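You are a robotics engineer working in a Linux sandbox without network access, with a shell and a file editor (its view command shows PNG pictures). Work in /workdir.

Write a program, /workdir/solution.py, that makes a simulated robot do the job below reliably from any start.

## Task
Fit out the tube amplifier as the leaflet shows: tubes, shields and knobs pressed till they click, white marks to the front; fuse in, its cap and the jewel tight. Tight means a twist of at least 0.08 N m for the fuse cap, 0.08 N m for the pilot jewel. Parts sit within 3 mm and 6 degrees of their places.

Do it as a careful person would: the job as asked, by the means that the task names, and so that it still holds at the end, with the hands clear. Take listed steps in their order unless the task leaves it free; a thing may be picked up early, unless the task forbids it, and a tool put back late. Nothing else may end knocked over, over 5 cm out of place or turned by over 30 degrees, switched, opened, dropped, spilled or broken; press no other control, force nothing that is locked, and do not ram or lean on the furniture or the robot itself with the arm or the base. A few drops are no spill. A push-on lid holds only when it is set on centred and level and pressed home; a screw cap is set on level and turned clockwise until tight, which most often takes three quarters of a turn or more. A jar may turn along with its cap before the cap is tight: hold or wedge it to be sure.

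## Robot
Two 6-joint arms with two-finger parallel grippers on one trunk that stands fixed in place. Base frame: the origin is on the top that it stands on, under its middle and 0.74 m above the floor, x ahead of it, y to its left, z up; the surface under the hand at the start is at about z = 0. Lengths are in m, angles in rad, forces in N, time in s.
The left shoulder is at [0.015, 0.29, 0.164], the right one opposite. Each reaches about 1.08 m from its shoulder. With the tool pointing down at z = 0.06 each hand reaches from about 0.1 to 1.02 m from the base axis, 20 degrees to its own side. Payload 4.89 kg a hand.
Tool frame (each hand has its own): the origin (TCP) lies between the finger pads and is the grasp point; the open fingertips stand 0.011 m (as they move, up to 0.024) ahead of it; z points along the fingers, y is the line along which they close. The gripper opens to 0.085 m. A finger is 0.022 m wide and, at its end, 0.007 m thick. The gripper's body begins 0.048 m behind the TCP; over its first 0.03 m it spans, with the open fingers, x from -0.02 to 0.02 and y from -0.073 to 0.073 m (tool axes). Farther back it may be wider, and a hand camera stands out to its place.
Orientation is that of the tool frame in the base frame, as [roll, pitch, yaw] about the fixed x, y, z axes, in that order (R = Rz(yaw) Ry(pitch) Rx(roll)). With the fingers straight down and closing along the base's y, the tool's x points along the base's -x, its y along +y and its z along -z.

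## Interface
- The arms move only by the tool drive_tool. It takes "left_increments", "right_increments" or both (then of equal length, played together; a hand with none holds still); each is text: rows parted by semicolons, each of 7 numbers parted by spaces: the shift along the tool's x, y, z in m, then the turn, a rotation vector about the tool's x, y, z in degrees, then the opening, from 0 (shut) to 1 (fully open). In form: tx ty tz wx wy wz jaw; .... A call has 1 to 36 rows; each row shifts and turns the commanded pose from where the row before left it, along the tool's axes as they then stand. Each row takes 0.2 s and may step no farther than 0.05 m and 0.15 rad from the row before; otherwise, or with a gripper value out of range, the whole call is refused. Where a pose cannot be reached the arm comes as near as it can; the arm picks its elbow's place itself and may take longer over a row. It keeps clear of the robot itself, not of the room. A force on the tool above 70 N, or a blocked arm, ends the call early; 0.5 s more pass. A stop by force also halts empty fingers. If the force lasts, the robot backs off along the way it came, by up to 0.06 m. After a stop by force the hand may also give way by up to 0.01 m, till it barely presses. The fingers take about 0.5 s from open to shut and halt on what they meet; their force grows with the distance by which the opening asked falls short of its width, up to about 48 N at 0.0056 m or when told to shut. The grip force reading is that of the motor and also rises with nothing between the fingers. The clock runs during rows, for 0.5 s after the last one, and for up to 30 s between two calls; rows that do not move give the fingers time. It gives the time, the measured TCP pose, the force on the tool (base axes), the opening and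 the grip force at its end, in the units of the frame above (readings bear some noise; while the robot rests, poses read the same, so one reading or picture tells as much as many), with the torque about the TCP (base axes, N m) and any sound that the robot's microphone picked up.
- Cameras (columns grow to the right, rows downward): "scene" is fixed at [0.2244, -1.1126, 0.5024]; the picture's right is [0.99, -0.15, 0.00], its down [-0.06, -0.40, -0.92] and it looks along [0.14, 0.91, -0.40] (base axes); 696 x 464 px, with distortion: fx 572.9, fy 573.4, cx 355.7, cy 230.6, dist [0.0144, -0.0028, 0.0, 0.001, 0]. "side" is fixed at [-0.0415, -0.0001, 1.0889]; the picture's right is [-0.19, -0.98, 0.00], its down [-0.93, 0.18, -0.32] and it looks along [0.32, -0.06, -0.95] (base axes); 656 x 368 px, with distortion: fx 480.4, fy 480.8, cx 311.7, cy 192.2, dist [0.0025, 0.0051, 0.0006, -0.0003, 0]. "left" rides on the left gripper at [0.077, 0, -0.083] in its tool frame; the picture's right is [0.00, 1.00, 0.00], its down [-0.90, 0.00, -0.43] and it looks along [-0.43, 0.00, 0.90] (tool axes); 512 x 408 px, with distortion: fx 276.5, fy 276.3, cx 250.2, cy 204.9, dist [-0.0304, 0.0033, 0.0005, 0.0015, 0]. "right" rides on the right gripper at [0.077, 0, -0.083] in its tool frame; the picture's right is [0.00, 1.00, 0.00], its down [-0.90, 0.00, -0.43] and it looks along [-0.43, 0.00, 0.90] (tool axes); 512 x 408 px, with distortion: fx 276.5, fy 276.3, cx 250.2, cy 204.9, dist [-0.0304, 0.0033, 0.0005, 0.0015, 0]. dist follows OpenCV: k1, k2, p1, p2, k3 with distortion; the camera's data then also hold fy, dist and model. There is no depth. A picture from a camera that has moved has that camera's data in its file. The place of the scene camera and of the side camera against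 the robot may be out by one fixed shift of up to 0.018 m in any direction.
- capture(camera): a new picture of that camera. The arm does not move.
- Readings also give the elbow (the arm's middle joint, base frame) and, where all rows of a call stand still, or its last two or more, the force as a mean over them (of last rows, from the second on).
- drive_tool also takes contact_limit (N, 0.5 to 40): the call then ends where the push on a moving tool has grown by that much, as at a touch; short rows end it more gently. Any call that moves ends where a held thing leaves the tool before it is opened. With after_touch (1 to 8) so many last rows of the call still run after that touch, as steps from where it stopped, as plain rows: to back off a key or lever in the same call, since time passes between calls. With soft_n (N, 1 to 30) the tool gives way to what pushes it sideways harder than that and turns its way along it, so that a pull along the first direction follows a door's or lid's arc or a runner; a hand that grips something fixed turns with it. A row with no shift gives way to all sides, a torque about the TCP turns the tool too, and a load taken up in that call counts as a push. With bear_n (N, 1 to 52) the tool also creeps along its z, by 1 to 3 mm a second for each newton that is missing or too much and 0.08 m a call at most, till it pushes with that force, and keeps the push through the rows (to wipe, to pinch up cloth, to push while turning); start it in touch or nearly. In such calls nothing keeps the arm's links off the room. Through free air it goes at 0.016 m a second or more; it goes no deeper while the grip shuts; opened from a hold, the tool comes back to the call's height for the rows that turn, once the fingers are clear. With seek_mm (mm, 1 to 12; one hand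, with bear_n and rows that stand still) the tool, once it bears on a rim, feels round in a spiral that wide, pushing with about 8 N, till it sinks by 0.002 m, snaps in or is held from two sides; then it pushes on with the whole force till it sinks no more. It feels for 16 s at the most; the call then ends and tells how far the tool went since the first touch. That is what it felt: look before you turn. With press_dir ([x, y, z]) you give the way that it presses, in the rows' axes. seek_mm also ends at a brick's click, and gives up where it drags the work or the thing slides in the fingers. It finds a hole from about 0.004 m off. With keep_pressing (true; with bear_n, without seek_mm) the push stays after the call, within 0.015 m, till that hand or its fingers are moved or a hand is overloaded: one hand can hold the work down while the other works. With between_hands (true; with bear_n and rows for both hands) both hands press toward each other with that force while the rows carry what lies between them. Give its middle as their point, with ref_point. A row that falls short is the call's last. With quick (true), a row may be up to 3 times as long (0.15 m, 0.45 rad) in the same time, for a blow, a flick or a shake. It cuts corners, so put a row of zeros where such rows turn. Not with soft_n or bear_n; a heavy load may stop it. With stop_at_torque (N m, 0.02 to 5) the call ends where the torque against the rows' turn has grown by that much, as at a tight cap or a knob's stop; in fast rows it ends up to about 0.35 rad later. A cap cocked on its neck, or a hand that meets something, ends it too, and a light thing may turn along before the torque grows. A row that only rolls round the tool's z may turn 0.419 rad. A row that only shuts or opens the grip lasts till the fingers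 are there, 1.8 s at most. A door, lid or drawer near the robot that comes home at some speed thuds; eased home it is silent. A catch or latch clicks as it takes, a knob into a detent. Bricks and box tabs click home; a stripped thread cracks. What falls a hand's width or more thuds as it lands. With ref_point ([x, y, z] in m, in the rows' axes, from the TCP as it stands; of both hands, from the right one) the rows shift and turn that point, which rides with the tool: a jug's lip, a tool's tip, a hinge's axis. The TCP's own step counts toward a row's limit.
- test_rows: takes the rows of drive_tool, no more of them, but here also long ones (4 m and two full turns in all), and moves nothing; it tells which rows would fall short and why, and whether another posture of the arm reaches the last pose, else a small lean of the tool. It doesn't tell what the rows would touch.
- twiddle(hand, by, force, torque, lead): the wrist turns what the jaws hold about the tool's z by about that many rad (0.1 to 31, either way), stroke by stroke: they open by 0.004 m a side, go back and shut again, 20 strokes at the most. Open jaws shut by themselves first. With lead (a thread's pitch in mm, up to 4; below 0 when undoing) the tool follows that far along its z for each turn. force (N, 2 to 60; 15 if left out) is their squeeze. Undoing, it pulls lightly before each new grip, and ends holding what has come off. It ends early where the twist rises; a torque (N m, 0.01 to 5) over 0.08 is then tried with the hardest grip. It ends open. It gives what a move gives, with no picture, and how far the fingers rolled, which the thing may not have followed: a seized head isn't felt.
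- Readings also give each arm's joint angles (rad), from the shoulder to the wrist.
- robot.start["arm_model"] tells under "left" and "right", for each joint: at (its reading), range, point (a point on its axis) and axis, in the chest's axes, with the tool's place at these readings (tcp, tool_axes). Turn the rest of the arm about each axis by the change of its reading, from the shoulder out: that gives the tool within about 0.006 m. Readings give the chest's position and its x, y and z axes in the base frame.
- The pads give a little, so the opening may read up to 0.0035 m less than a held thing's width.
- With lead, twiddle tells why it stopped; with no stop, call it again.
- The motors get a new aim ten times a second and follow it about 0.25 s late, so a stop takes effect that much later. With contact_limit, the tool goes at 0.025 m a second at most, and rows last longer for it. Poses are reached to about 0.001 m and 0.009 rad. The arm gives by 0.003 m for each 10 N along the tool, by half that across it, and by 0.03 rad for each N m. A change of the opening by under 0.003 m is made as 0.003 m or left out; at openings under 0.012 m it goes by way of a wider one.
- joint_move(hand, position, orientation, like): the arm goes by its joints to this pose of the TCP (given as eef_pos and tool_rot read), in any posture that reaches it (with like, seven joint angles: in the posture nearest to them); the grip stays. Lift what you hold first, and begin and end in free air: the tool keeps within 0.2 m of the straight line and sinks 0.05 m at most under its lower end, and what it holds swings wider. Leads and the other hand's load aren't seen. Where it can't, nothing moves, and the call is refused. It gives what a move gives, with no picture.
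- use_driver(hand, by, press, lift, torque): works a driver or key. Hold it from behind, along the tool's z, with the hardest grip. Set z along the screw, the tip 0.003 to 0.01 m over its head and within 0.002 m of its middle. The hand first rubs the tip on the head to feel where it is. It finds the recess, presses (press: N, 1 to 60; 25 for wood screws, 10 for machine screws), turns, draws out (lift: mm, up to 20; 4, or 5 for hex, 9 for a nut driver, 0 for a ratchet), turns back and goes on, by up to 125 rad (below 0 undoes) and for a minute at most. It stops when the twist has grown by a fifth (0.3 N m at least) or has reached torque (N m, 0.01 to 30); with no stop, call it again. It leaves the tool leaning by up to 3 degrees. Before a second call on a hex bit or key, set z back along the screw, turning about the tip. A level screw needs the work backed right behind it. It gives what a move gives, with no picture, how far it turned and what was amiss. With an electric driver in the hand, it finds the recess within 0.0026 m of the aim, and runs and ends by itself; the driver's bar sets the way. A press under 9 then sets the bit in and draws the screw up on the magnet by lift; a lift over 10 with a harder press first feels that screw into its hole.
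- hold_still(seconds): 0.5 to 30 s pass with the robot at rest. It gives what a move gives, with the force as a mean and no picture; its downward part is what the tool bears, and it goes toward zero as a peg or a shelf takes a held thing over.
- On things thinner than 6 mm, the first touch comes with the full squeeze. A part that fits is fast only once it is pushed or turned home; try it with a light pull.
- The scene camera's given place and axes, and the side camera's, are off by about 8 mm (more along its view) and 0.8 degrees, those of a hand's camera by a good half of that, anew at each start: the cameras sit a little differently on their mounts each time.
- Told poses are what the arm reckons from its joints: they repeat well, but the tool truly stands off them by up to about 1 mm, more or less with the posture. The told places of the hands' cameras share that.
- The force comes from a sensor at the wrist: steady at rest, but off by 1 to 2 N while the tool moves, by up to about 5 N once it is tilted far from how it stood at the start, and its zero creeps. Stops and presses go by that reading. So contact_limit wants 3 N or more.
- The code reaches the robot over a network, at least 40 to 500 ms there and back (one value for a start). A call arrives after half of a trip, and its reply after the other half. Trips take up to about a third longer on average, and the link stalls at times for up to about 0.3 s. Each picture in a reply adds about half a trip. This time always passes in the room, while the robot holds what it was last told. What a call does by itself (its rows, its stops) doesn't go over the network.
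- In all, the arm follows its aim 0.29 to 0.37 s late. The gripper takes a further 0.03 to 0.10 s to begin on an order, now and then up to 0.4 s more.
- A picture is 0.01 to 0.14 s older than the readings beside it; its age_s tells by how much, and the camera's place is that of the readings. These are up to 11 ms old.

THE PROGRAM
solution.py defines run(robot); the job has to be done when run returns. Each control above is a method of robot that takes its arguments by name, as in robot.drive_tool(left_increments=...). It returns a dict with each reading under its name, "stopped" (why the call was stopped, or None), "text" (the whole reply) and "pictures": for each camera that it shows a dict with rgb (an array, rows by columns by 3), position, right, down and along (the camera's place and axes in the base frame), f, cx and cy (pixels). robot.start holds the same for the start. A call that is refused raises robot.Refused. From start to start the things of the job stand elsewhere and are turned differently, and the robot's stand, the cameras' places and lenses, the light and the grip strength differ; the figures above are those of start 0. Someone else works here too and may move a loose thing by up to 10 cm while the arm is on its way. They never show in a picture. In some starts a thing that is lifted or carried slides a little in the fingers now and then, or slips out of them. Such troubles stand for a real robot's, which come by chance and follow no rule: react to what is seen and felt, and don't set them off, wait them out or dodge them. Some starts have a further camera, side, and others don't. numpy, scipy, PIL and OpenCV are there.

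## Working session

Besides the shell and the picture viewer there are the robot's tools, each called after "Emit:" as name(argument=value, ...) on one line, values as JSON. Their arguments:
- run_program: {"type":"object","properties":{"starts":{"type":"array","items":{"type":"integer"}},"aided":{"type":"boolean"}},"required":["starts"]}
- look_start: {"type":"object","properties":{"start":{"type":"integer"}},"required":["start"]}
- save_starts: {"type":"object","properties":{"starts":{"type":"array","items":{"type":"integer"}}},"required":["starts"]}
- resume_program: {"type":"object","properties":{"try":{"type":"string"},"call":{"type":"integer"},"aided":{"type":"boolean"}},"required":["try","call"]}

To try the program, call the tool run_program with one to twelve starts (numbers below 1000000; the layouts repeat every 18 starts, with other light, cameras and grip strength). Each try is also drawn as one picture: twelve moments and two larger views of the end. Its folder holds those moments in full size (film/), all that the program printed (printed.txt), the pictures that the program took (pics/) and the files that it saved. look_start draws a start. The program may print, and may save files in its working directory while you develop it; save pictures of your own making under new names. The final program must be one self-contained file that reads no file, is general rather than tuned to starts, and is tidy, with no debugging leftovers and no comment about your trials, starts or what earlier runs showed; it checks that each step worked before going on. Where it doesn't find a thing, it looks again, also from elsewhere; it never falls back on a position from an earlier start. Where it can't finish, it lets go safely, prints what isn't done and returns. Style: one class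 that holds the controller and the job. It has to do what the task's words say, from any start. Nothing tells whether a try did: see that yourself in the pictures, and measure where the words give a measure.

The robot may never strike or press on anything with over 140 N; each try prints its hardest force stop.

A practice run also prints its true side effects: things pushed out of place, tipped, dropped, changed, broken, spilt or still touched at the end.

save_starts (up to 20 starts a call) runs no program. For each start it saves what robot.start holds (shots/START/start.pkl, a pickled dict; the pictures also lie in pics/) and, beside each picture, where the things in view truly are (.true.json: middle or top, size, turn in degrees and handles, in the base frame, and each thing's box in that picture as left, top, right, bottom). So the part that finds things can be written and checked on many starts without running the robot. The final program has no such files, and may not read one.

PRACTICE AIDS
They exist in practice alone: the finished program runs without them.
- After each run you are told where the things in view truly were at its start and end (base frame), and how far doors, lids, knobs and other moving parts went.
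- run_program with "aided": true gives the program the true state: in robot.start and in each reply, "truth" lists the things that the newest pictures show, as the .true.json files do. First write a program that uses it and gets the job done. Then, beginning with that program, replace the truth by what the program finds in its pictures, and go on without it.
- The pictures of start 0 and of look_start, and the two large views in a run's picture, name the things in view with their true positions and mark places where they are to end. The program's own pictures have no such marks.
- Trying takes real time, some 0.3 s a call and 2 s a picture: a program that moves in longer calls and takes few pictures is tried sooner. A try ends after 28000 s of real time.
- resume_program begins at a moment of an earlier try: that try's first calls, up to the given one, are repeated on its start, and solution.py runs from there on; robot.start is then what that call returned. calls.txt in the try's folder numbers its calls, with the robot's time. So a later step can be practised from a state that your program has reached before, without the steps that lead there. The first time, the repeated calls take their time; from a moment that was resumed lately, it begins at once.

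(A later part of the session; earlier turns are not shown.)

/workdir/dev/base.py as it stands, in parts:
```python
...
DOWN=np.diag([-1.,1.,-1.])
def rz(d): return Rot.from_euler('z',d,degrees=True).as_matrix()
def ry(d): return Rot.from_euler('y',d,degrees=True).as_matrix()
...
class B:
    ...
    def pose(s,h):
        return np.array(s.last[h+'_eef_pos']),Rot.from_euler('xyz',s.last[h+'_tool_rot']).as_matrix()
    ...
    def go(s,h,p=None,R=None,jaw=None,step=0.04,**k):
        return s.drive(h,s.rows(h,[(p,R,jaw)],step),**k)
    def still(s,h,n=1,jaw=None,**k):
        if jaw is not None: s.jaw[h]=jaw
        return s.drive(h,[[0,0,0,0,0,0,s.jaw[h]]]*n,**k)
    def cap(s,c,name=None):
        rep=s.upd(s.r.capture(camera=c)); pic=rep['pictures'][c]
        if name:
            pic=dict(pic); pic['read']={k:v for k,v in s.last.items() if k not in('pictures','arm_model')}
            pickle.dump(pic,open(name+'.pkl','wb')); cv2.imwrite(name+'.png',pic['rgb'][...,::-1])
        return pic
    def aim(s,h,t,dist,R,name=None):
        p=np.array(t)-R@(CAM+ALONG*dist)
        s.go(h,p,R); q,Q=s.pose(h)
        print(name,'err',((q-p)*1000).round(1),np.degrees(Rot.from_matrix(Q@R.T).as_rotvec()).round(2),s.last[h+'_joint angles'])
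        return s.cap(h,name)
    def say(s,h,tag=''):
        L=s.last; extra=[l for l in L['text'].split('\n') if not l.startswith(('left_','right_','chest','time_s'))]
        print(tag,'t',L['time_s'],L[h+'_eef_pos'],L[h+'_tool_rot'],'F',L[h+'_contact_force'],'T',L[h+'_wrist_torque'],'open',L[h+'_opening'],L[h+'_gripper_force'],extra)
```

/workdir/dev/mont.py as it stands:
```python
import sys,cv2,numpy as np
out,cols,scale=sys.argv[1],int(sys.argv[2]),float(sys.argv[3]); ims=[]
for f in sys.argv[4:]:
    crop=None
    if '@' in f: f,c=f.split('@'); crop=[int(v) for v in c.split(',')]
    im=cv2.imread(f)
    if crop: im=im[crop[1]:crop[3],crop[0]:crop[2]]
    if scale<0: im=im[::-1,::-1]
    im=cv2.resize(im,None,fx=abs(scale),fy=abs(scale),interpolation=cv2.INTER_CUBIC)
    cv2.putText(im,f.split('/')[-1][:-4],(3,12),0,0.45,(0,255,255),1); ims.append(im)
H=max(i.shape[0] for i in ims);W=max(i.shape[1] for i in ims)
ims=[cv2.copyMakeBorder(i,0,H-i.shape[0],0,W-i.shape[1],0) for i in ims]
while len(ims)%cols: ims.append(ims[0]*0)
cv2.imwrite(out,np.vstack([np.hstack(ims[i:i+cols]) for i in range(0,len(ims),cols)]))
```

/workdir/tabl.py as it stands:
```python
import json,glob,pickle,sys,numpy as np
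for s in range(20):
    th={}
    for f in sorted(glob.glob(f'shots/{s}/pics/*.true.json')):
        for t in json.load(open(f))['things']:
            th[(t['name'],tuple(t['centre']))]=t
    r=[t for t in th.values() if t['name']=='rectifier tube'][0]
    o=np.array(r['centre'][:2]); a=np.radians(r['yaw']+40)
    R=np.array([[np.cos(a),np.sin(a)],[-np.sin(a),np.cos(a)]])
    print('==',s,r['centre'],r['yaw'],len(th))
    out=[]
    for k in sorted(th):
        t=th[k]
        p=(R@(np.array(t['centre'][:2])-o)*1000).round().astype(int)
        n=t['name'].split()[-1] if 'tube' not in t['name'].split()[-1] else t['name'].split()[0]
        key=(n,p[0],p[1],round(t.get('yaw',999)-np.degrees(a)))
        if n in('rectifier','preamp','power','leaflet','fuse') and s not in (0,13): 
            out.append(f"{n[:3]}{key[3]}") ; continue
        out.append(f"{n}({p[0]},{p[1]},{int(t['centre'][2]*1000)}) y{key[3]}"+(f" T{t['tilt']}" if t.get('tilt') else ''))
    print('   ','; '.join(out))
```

View /workdir/pics/m.png

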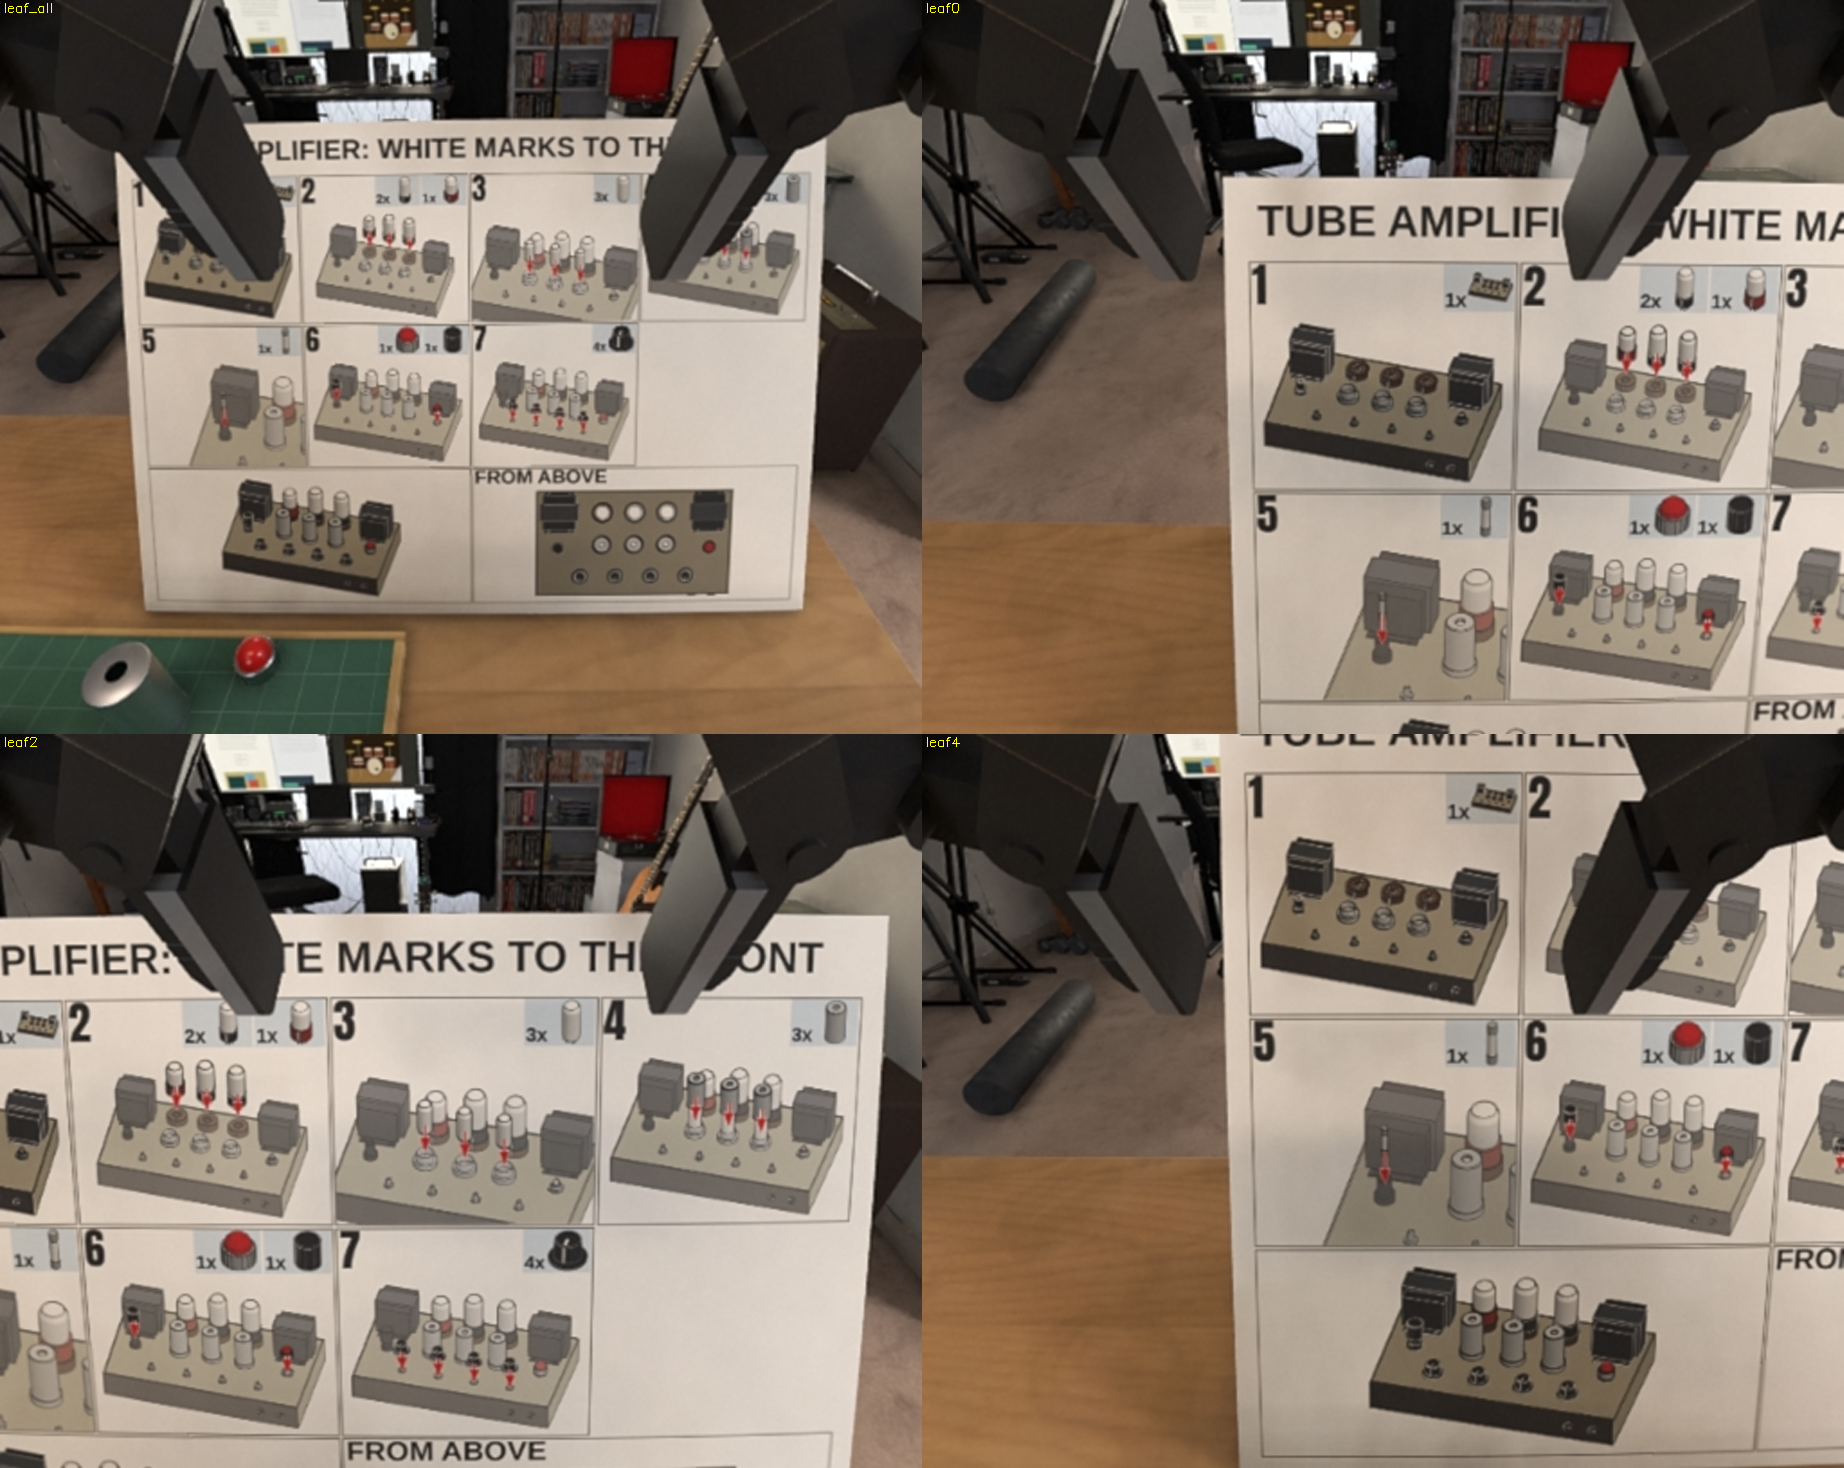

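```bash
cd /workdir/runs/003_start0
python3 /workdir/dev/mont.py /workdir/pics/m.png 2 -1.8 amp.png amp0.png amp2.png parts2.png; python3 /workdir/dev/mont.py /workdir/pics/m2.png 2 -1.8 tubes.png tubes2.png tubes3.png parts.png
```

```text
(no output)
```

View /workdir/pics/m.png

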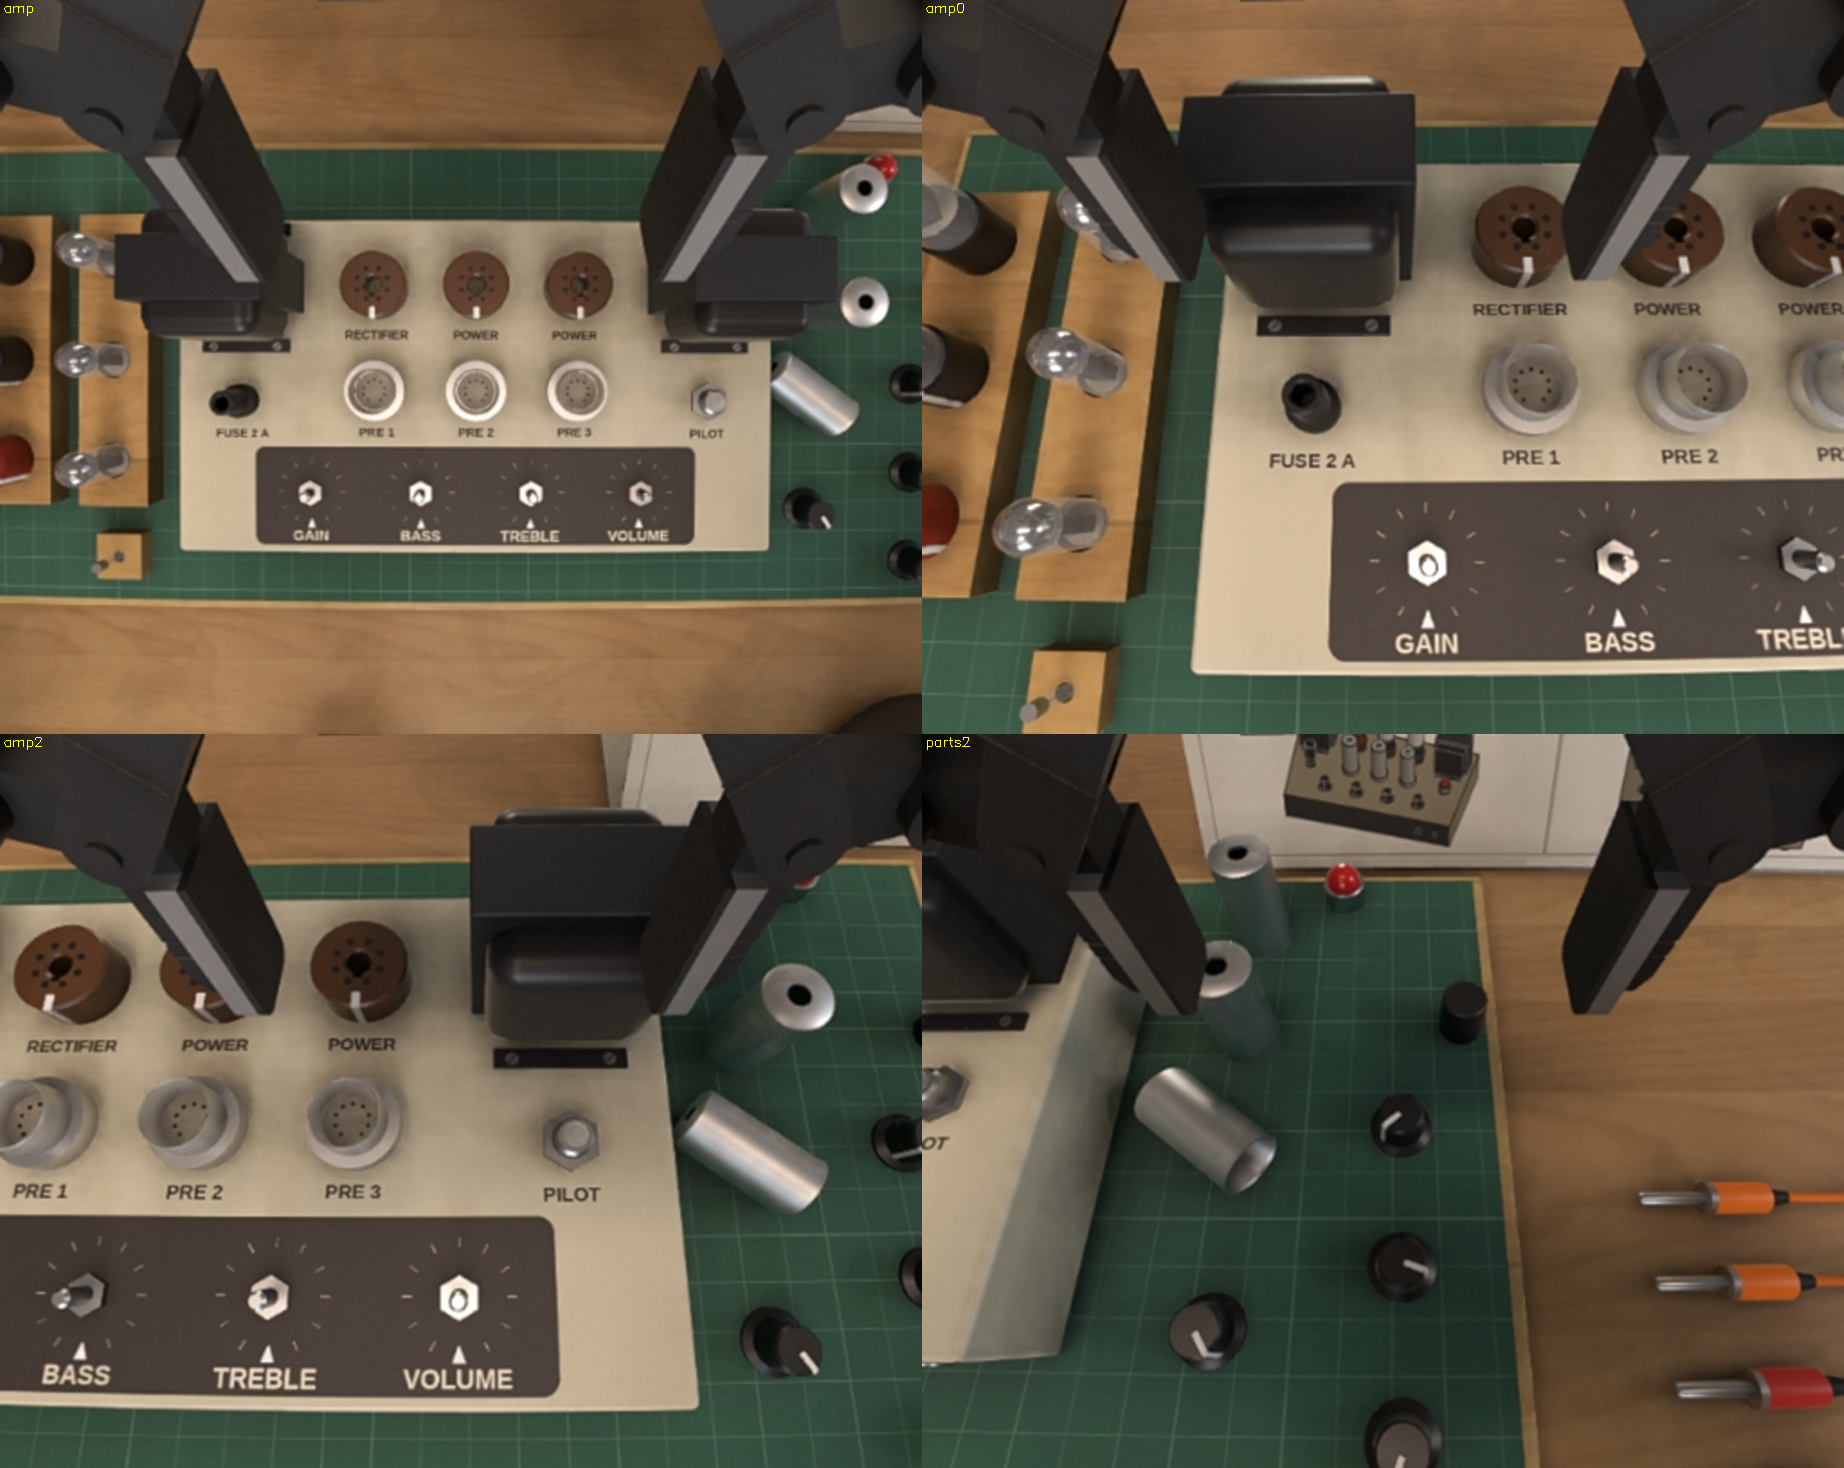

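View /workdir/pics/m2.png

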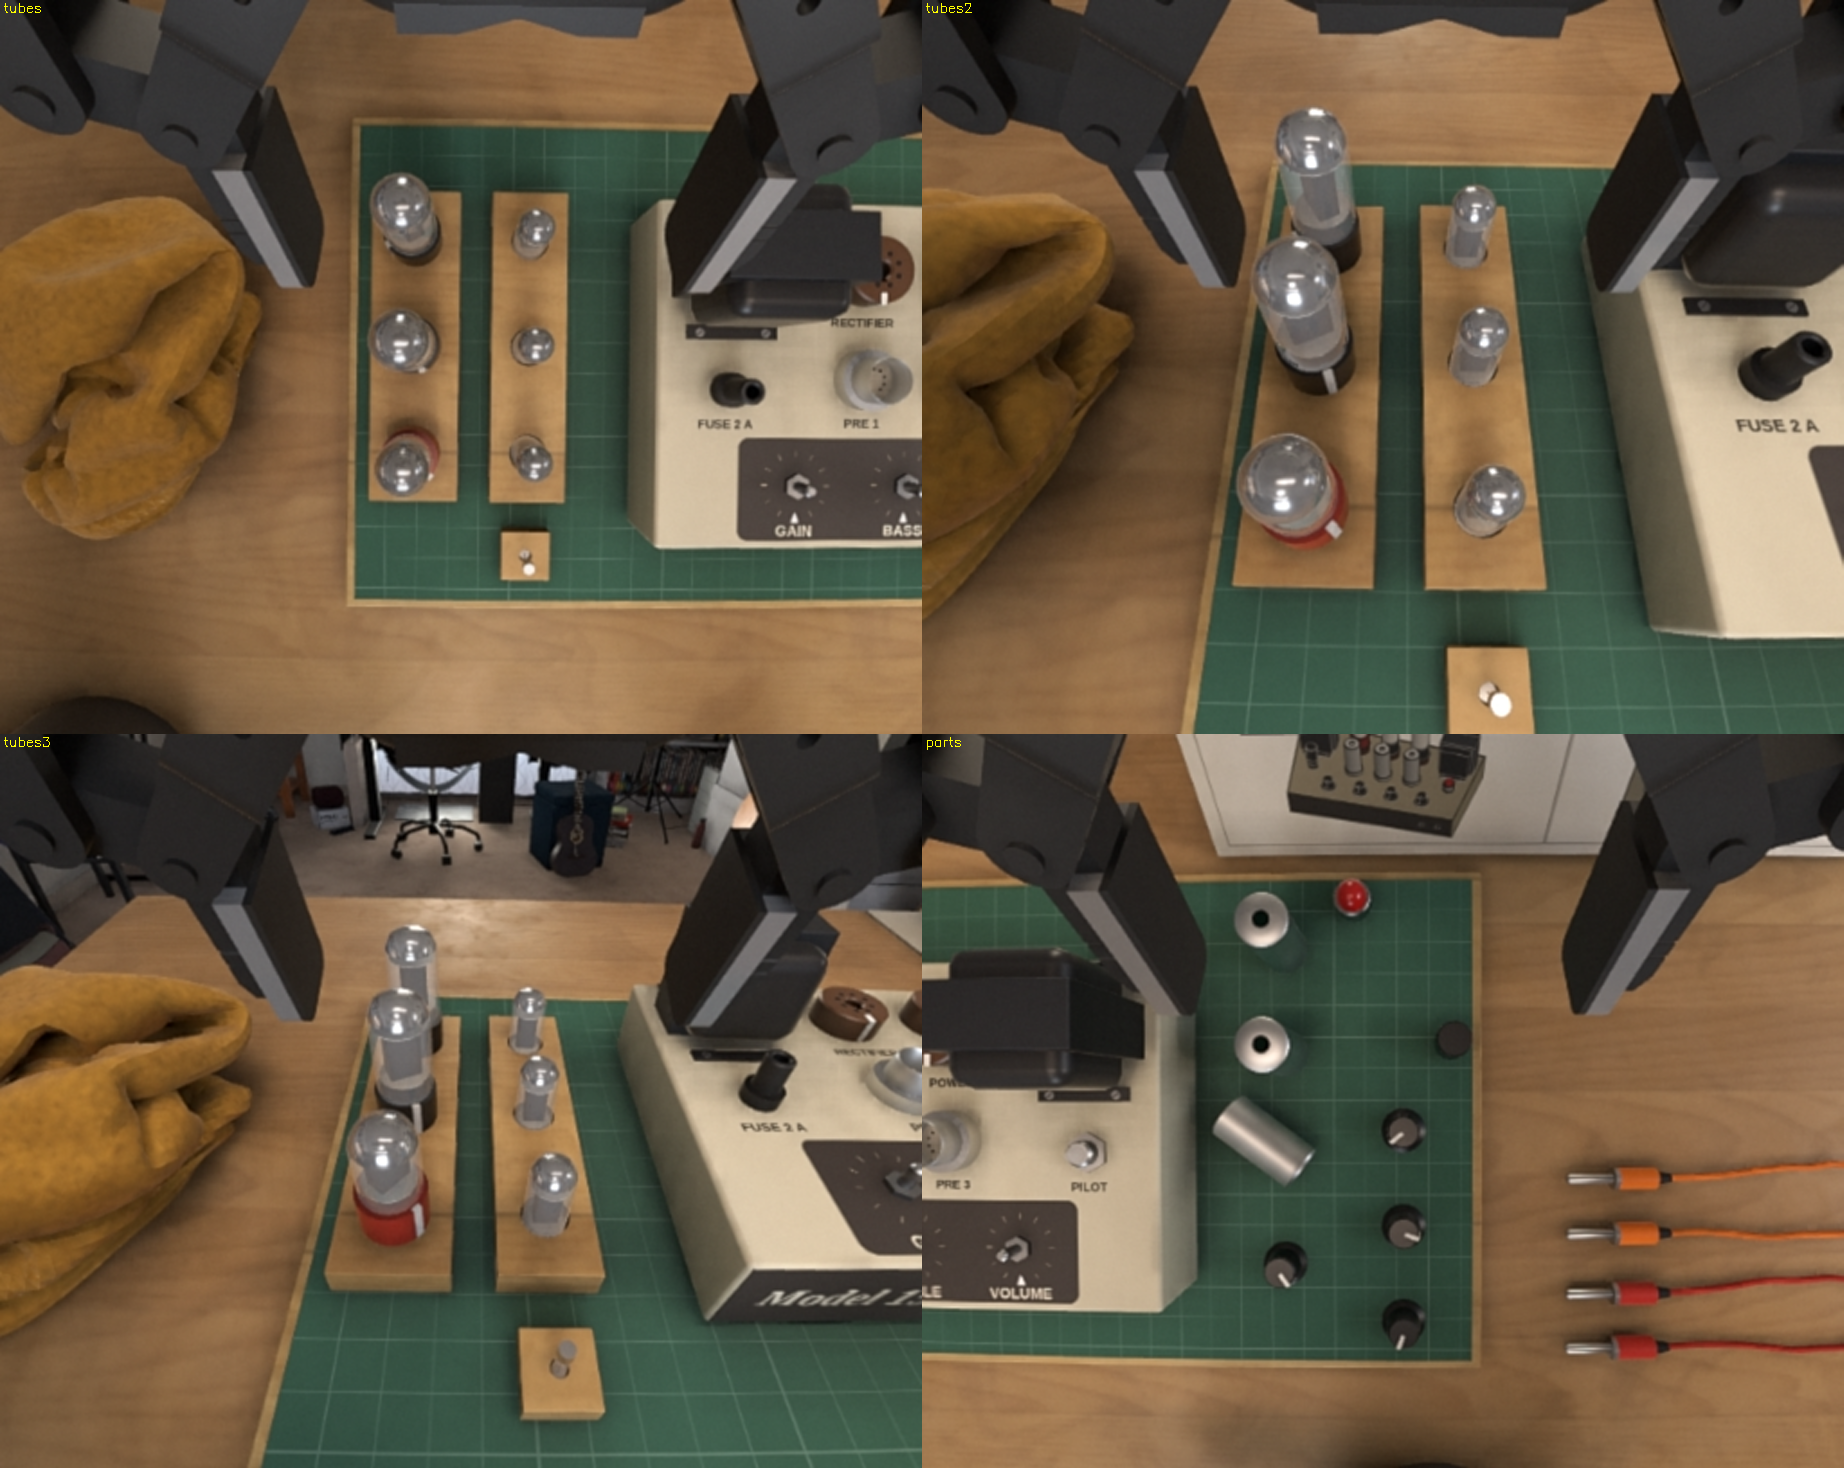

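```bash
cd /workdir && cat > dev/e2.py <<'E'
def run(robot):
    b=B(robot)
    o=np.array([t for t in robot.start['truth'] if t['name']=='rectifier tube'][0]['centre'])*[1,1,0]
    A=o+[0.04,-0.3,0.06]
    for h,sg in(('left',1),('right',-1)):
        p,R=b.pose(h); b.go(h,[p[0],p[1],0.38],DOWN)
        b.go(h,[0.40,sg*0.55,0.38],DOWN)
    for h,sg in(('left',1),('right',-1)):
        k=0
        for yaw,tilt,d,dy in((0,25,0.33,0),(0,0,0.24,0),(60,0,0.24,0),(110,0,0.24,0),(60,25,0.24,0),(-60,25,0.24,0),(-110,0,0.24,0),(-60,0,0.24,0),(0,-15,0.22,0),(0,0,0.19,0.08),(0,0,0.19,-0.08),(0,25,0.19,0)):
            b.aim(h,A+[0,dy,0],d,rz(yaw)@ry(tilt)@DOWN,f'{h}{k}'); k+=1
        b.go(h,[0.40,sg*0.55,0.38],DOWN)
    b.go('right',[0.45,-0.15,0.25],DOWN)
    p,R=b.pose('right')
    b.aim('left',p+[-0.02,0,0.08],0.3,rz(-90)@ry(-64.6)@DOWN,'hand_side')
    b.go('right',None,rz(90)@DOWN); b.cap('left','hand_front')
    b.still('right',1,0.4); b.cap('left','hand_front40')
    b.still('right',1,0.0); b.cap('left','hand_front0');b.cap('right','shut'); b.say('right')
    print(robot.test_rows(right_increments='0 0 0.1 0 0 0 0; 0.9 0 0 0 0 0 0'))
    print(robot.test_rows(right_increments='0 0 0.1 0 0 0 0'))
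    print(robot.test_rows(right_increments='-0.3 0 0 0 0 0 0'))
E
cat dev/base.py dev/e2.py > solution.py
```

```text
(no output)
```

Emit:
run_program(starts=[7], aided=true)

```text
start 7: the program ran to its end; ended at 100 s after 67 calls; force stops 0; side effects: none; picture: runs/004_start7/film.png
truly, at the start (base frame, m): rectifier tube middle [0.26, 0.305, 0.052], turned -40.0 degrees; power tube middle [0.39, 0.305, 0.06], turned -150.0 degrees; power tube middle [0.325, 0.305, 0.06], turned -65.0 degrees; preamp tube middle [0.39, 0.235, 0.04], turned -90.0 degrees; tube shield middle [0.425, -0.225, 0.04], turned -90.0 degrees; preamp tube middle [0.325, 0.235, 0.04], turned -90.0 degrees; tube shield middle [0.359, -0.225, 0.04], turned -90.0 degrees; preamp tube middle [0.26, 0.235, 0.04], turned -90.0 degrees; tube shield middle [0.293, -0.225, 0.04], turned -90.0 degrees; fuse cap middle [0.367, -0.3, 0.025], turned -90.0 degrees; pilot jewel middle [0.329, -0.348, 0.023], turned -111.0 degrees; amplifier knob middle [0.225, -0.225, 0.022], turned -55.0 degrees; amplifier knob middle [0.31, -0.3, 0.022], turned -140.0 degrees; amplifier knob middle [0.249, -0.3, 0.022], turned -20.0 degrees; amplifier knob middle [0.188, -0.3, 0.022], turned -110.0 degrees; amplifier leaflet middle [0.592, -0.424, 0.133], turned -89.0 degrees
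truly, at the end (base frame, m): rectifier tube middle [0.26, 0.305, 0.052], turned -40.0 degrees; power tube middle [0.39, 0.305, 0.06], turned -150.0 degrees; power tube middle [0.325, 0.305, 0.06], turned -65.0 degrees; preamp tube middle [0.39, 0.235, 0.04], turned -90.0 degrees; tube shield middle [0.425, -0.225, 0.04], turned -90.0 degrees; preamp tube middle [0.325, 0.235, 0.04], turned -90.0 degrees; tube shield middle [0.359, -0.225, 0.04], turned -90.0 degrees; preamp tube middle [0.26, 0.235, 0.04], turned -90.0 degrees; tube shield middle [0.293, -0.225, 0.04], turned -90.0 degrees; fuse cap middle [0.367, -0.3, 0.025], turned -90.0 degrees; pilot jewel middle [0.329, -0.348, 0.023], turned -111.0 degrees; amplifier knob middle [0.225, -0.225, 0.022], turned -55.0 degrees; amplifier knob middle [0.31, -0.3, 0.022], turned -140.0 degrees; amplifier knob middle [0.249, -0.3, 0.022], turned -20.0 degrees; amplifier knob middle [0.188, -0.3, 0.022], turned -110.0 degrees; tube amplifier chassis middle [0.31, 0.0, 0.07], turned -90.0 degrees
 other arm; short by 0.095 m and 0.0 rad; no clear posture reaches the last pose from here; it does with the tool turned by [0.0, 0.262, 0.0] rad about the base axes)', 'truth': [{'name': 'rectifier tube', 'centre': [0.26, 0.305, 0.052], 'size': [0.033, 0.033, 0.076], 'yaw': -40.0, 'tilt': 0, 'foot_top_z': [0.015, 0.09]}, {'name': 'power tube', 'centre': [0.39, 0.305, 0.06], 'size': [0.033, 0.033, 0.092], 'yaw': -150.0, 'tilt': 0, 'foot_top_z': [0.015, 0.106]}, {'name': 'power tube', 'centre': [0.325, 0.305, 0.06], 'size': [0.033, 0.033, 0.092], 'yaw': -65.0, 'tilt': 0, 'foot_top_z': [0.015, 0.106]}, {'name': 'preamp tube', 'centre': [0.39, 0.235, 0.04], 'size': [0.021, 0.021, 0.056], 'yaw': -90.0, 'tilt': 0, 'foot_top_z': [0.012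, 0.068]}, {'name': 'tube shield', 'centre': [0.425, -0.225, 0.04], 'size': [0.03, 0.03, 0.055], 'yaw': -90.0, 'tilt': 0, 'foot_top_z': [0.012, 0.067]}, {'name': 'preamp tube', 'centre': [0.325, 0.235, 0.04], 'size': [0.021, 0.021, 0.056], 'yaw': -90.0, 'tilt': 0, 'foot_top_z': [0.012, 0.068]}, {'name': 'tube shield', 'centre': [0.359, -0.225, 0.04], 'size': [0.03, 0.03, 0.055], 'yaw': -90.0, 'tilt': 0, 'foot_top_z': [0.012, 0.067]}, {'name': 'preamp tube', 'centre': [0.26, 0.235, 0.04], 'size': [0.021, 0.021, 0.056], 'yaw': -90.0, 'tilt': 0, 'foot_top_z': [0.012, 0.068]}, {'name': 'tube shield', 'centre': [0.293, -0.225, 0.04], 'size': [0.03, 0.03, 0.055], 'yaw': -90.0, 'tilt': 0, 'foot_top_z': [0.012, 0.067]}, {'name': 'fuse cap', 'centre': [0.367, -0.3, 0.025], 'size': [0.021, 0.021, 0.025], 'yaw': -90.0, 'tilt': 0, 'foot_top_z': [0.012, 0.037]}, {'name': 'pilot jewel', 'centre': [0.329, -0.348, 0.023], 'size': [0.022, 0.021, 0.022], 'yaw': -111.0, 'tilt': 0, 'foot_top_z': [0.012, 0.035]}, {'name': 'amplifier knob', 'centre': [0.225, -0.225, 0.022], 'size': [0.028, 0.028, 0.019], 'yaw': -55.0, 'tilt': 0, 'foot_top_z': [0.012, 0.031]}, {'name': 'amplifier knob', 'centre': [0.31, -0.3, 0.022], 'size': [0.028, 0.028, 0.019], 'yaw': -140.0, 'tilt': 0, 'foot_top_z': [0.012, 0.031]}, {'name': 'amplifier knob', 'centre': [0.249, -0.3, 0.022], 'size': [0.028, 0.028, 0.019], 'yaw': -20.0, 'tilt': 0, 'foot_top_z': [0.012, 0.031]}, {'name': 'amplifier knob', 'centre': [0.188, -0.3, 0.022], 'size': [0.028, 0.028, 0.019], 'yaw': -110.0, 'tilt': 0, 'foot_top_z': [0.012, 0.031]}, {'name': 'tube amplifier chassis', 'centre': [0.31, 0.0, 0.07], 'size': [0.34, 0.19, 0.116], 'yaw': -90.0, 'tilt': 0, 'foot_top_z': [0.012, 0.128]}], 'pictures': {}}
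```

```bash
cd /workdir/runs/004_start7 && sed "s/'truth'.*//" printed.txt | cut -c1-600 | grep -v '^right[0-9]'; python3 /workdir/dev/mont.py /workdir/pics/m.png 3 -1.2 hand_side.png hand_front.png hand_front40.png hand_front0.png shut.png left3.png
```

```text
left0 err [-1.2  0.8 -0.6] [ 0.45 -0.19 -0.  ] [0.599, 0.14, 0.0, 1.552, 1.323, 1.339, 0.555]
left1 err [ 1.3 -0.8  0.3] [-0.32  0.06 -0.09] [0.801, -0.031, 0.0, 2.004, 1.976, 1.566, 0.798]
left2 err [-0.3 -0.2 -0.4] [-0.36 -0.16  0.31] [0.817, 0.03, 0.0, 1.944, 1.979, 1.569, 1.869]
left3 err [-0.1  0.6  0.8] [ 0.2   0.29 -0.07] [0.787, 0.061, 0.0, 1.904, 1.96, 1.569, 2.704]
left4 err [ 0.4 -0.4  0.1] [-0.06 -0.36 -0.33] [0.452, -0.108, 0.0, 2.133, 1.995, 1.136, 1.487]
left5 err [-0.4 -0.3  0.1] [ 0.26  0.31 -0.13] [0.827, 0.325, 0.0, 1.541, 1.431, 1.663, -0.202]
left6 err [-0.3 -0.2 -0.2] [-0.1   0.06  0.13] [0.709, -0.042, 0.0, 2.014, 1.974, 1.569, -1.21]
left7 err [ 0.   0.4 -0. ] [-0.18 -0.14  0.09] [0.745, -0.07, 0.0, 2.04, 1.976, 1.571, -0.3]
left8 err [ 0.1 -0.1 -0.7] [ 0.09 -0.01  0.11] [0.955, -0.045, 0.0, 2.161, 2.269, 1.785, 0.939]
left9 err [ 0.  -0.2  0.1] [-0.32  0.12 -0.21] [0.621, -0.127, 0.0, 2.218, 2.093, 1.566, 0.62]
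left10 err [-0.2 -0.9 -1.4] [ 0.38 -0.   -0.09] [0.883, 0.215, 0.0, 1.861, 2.07, 1.576, 0.881]
left11 err [0.4 0.9 1.1] [-0.34 -0.31  0.19] [0.59, 0.234, 0.0, 1.81, 1.682, 1.33, 0.548]
hand_side err [-2.5 -0.4  1.1] [ 0.2  -0.01 -0.19] [0.068, -0.216, 0.0, 2.112, 2.032, 0.45, -1.421]
 t 98.1 [0.451, -0.1498, 0.2479] [-3.141, 0.0, -1.572] F [0.0, 0.0, -0.1] T [-0.01, -0.01, 0.0] open 0.0 37.5 ['taken']
{'stopped': None, 'text': 'every row is in reach', 'every row is in reach': '', 
{'stopped': None, 'text': 'every row is in reach', 'every row is in reach': '', 
{'stopped': None, 'text': 'right hand would fall short: row 1 (row 1: the arm would meet the other arm; short by 0.095 m and 0.0 rad; no clear posture reaches the last pose from here; it does with the tool turned by [0.0, 0.262, 0.0] rad about the base axes)', 'right hand would fall short': 'row 1 (row 1: the arm would meet the other arm; short by 0.095 m and 0.0 rad; no clear posture reaches the last pose from here; it does with the tool turned by [0.0, 0.262, 0.0] rad about the base axes)', 
```

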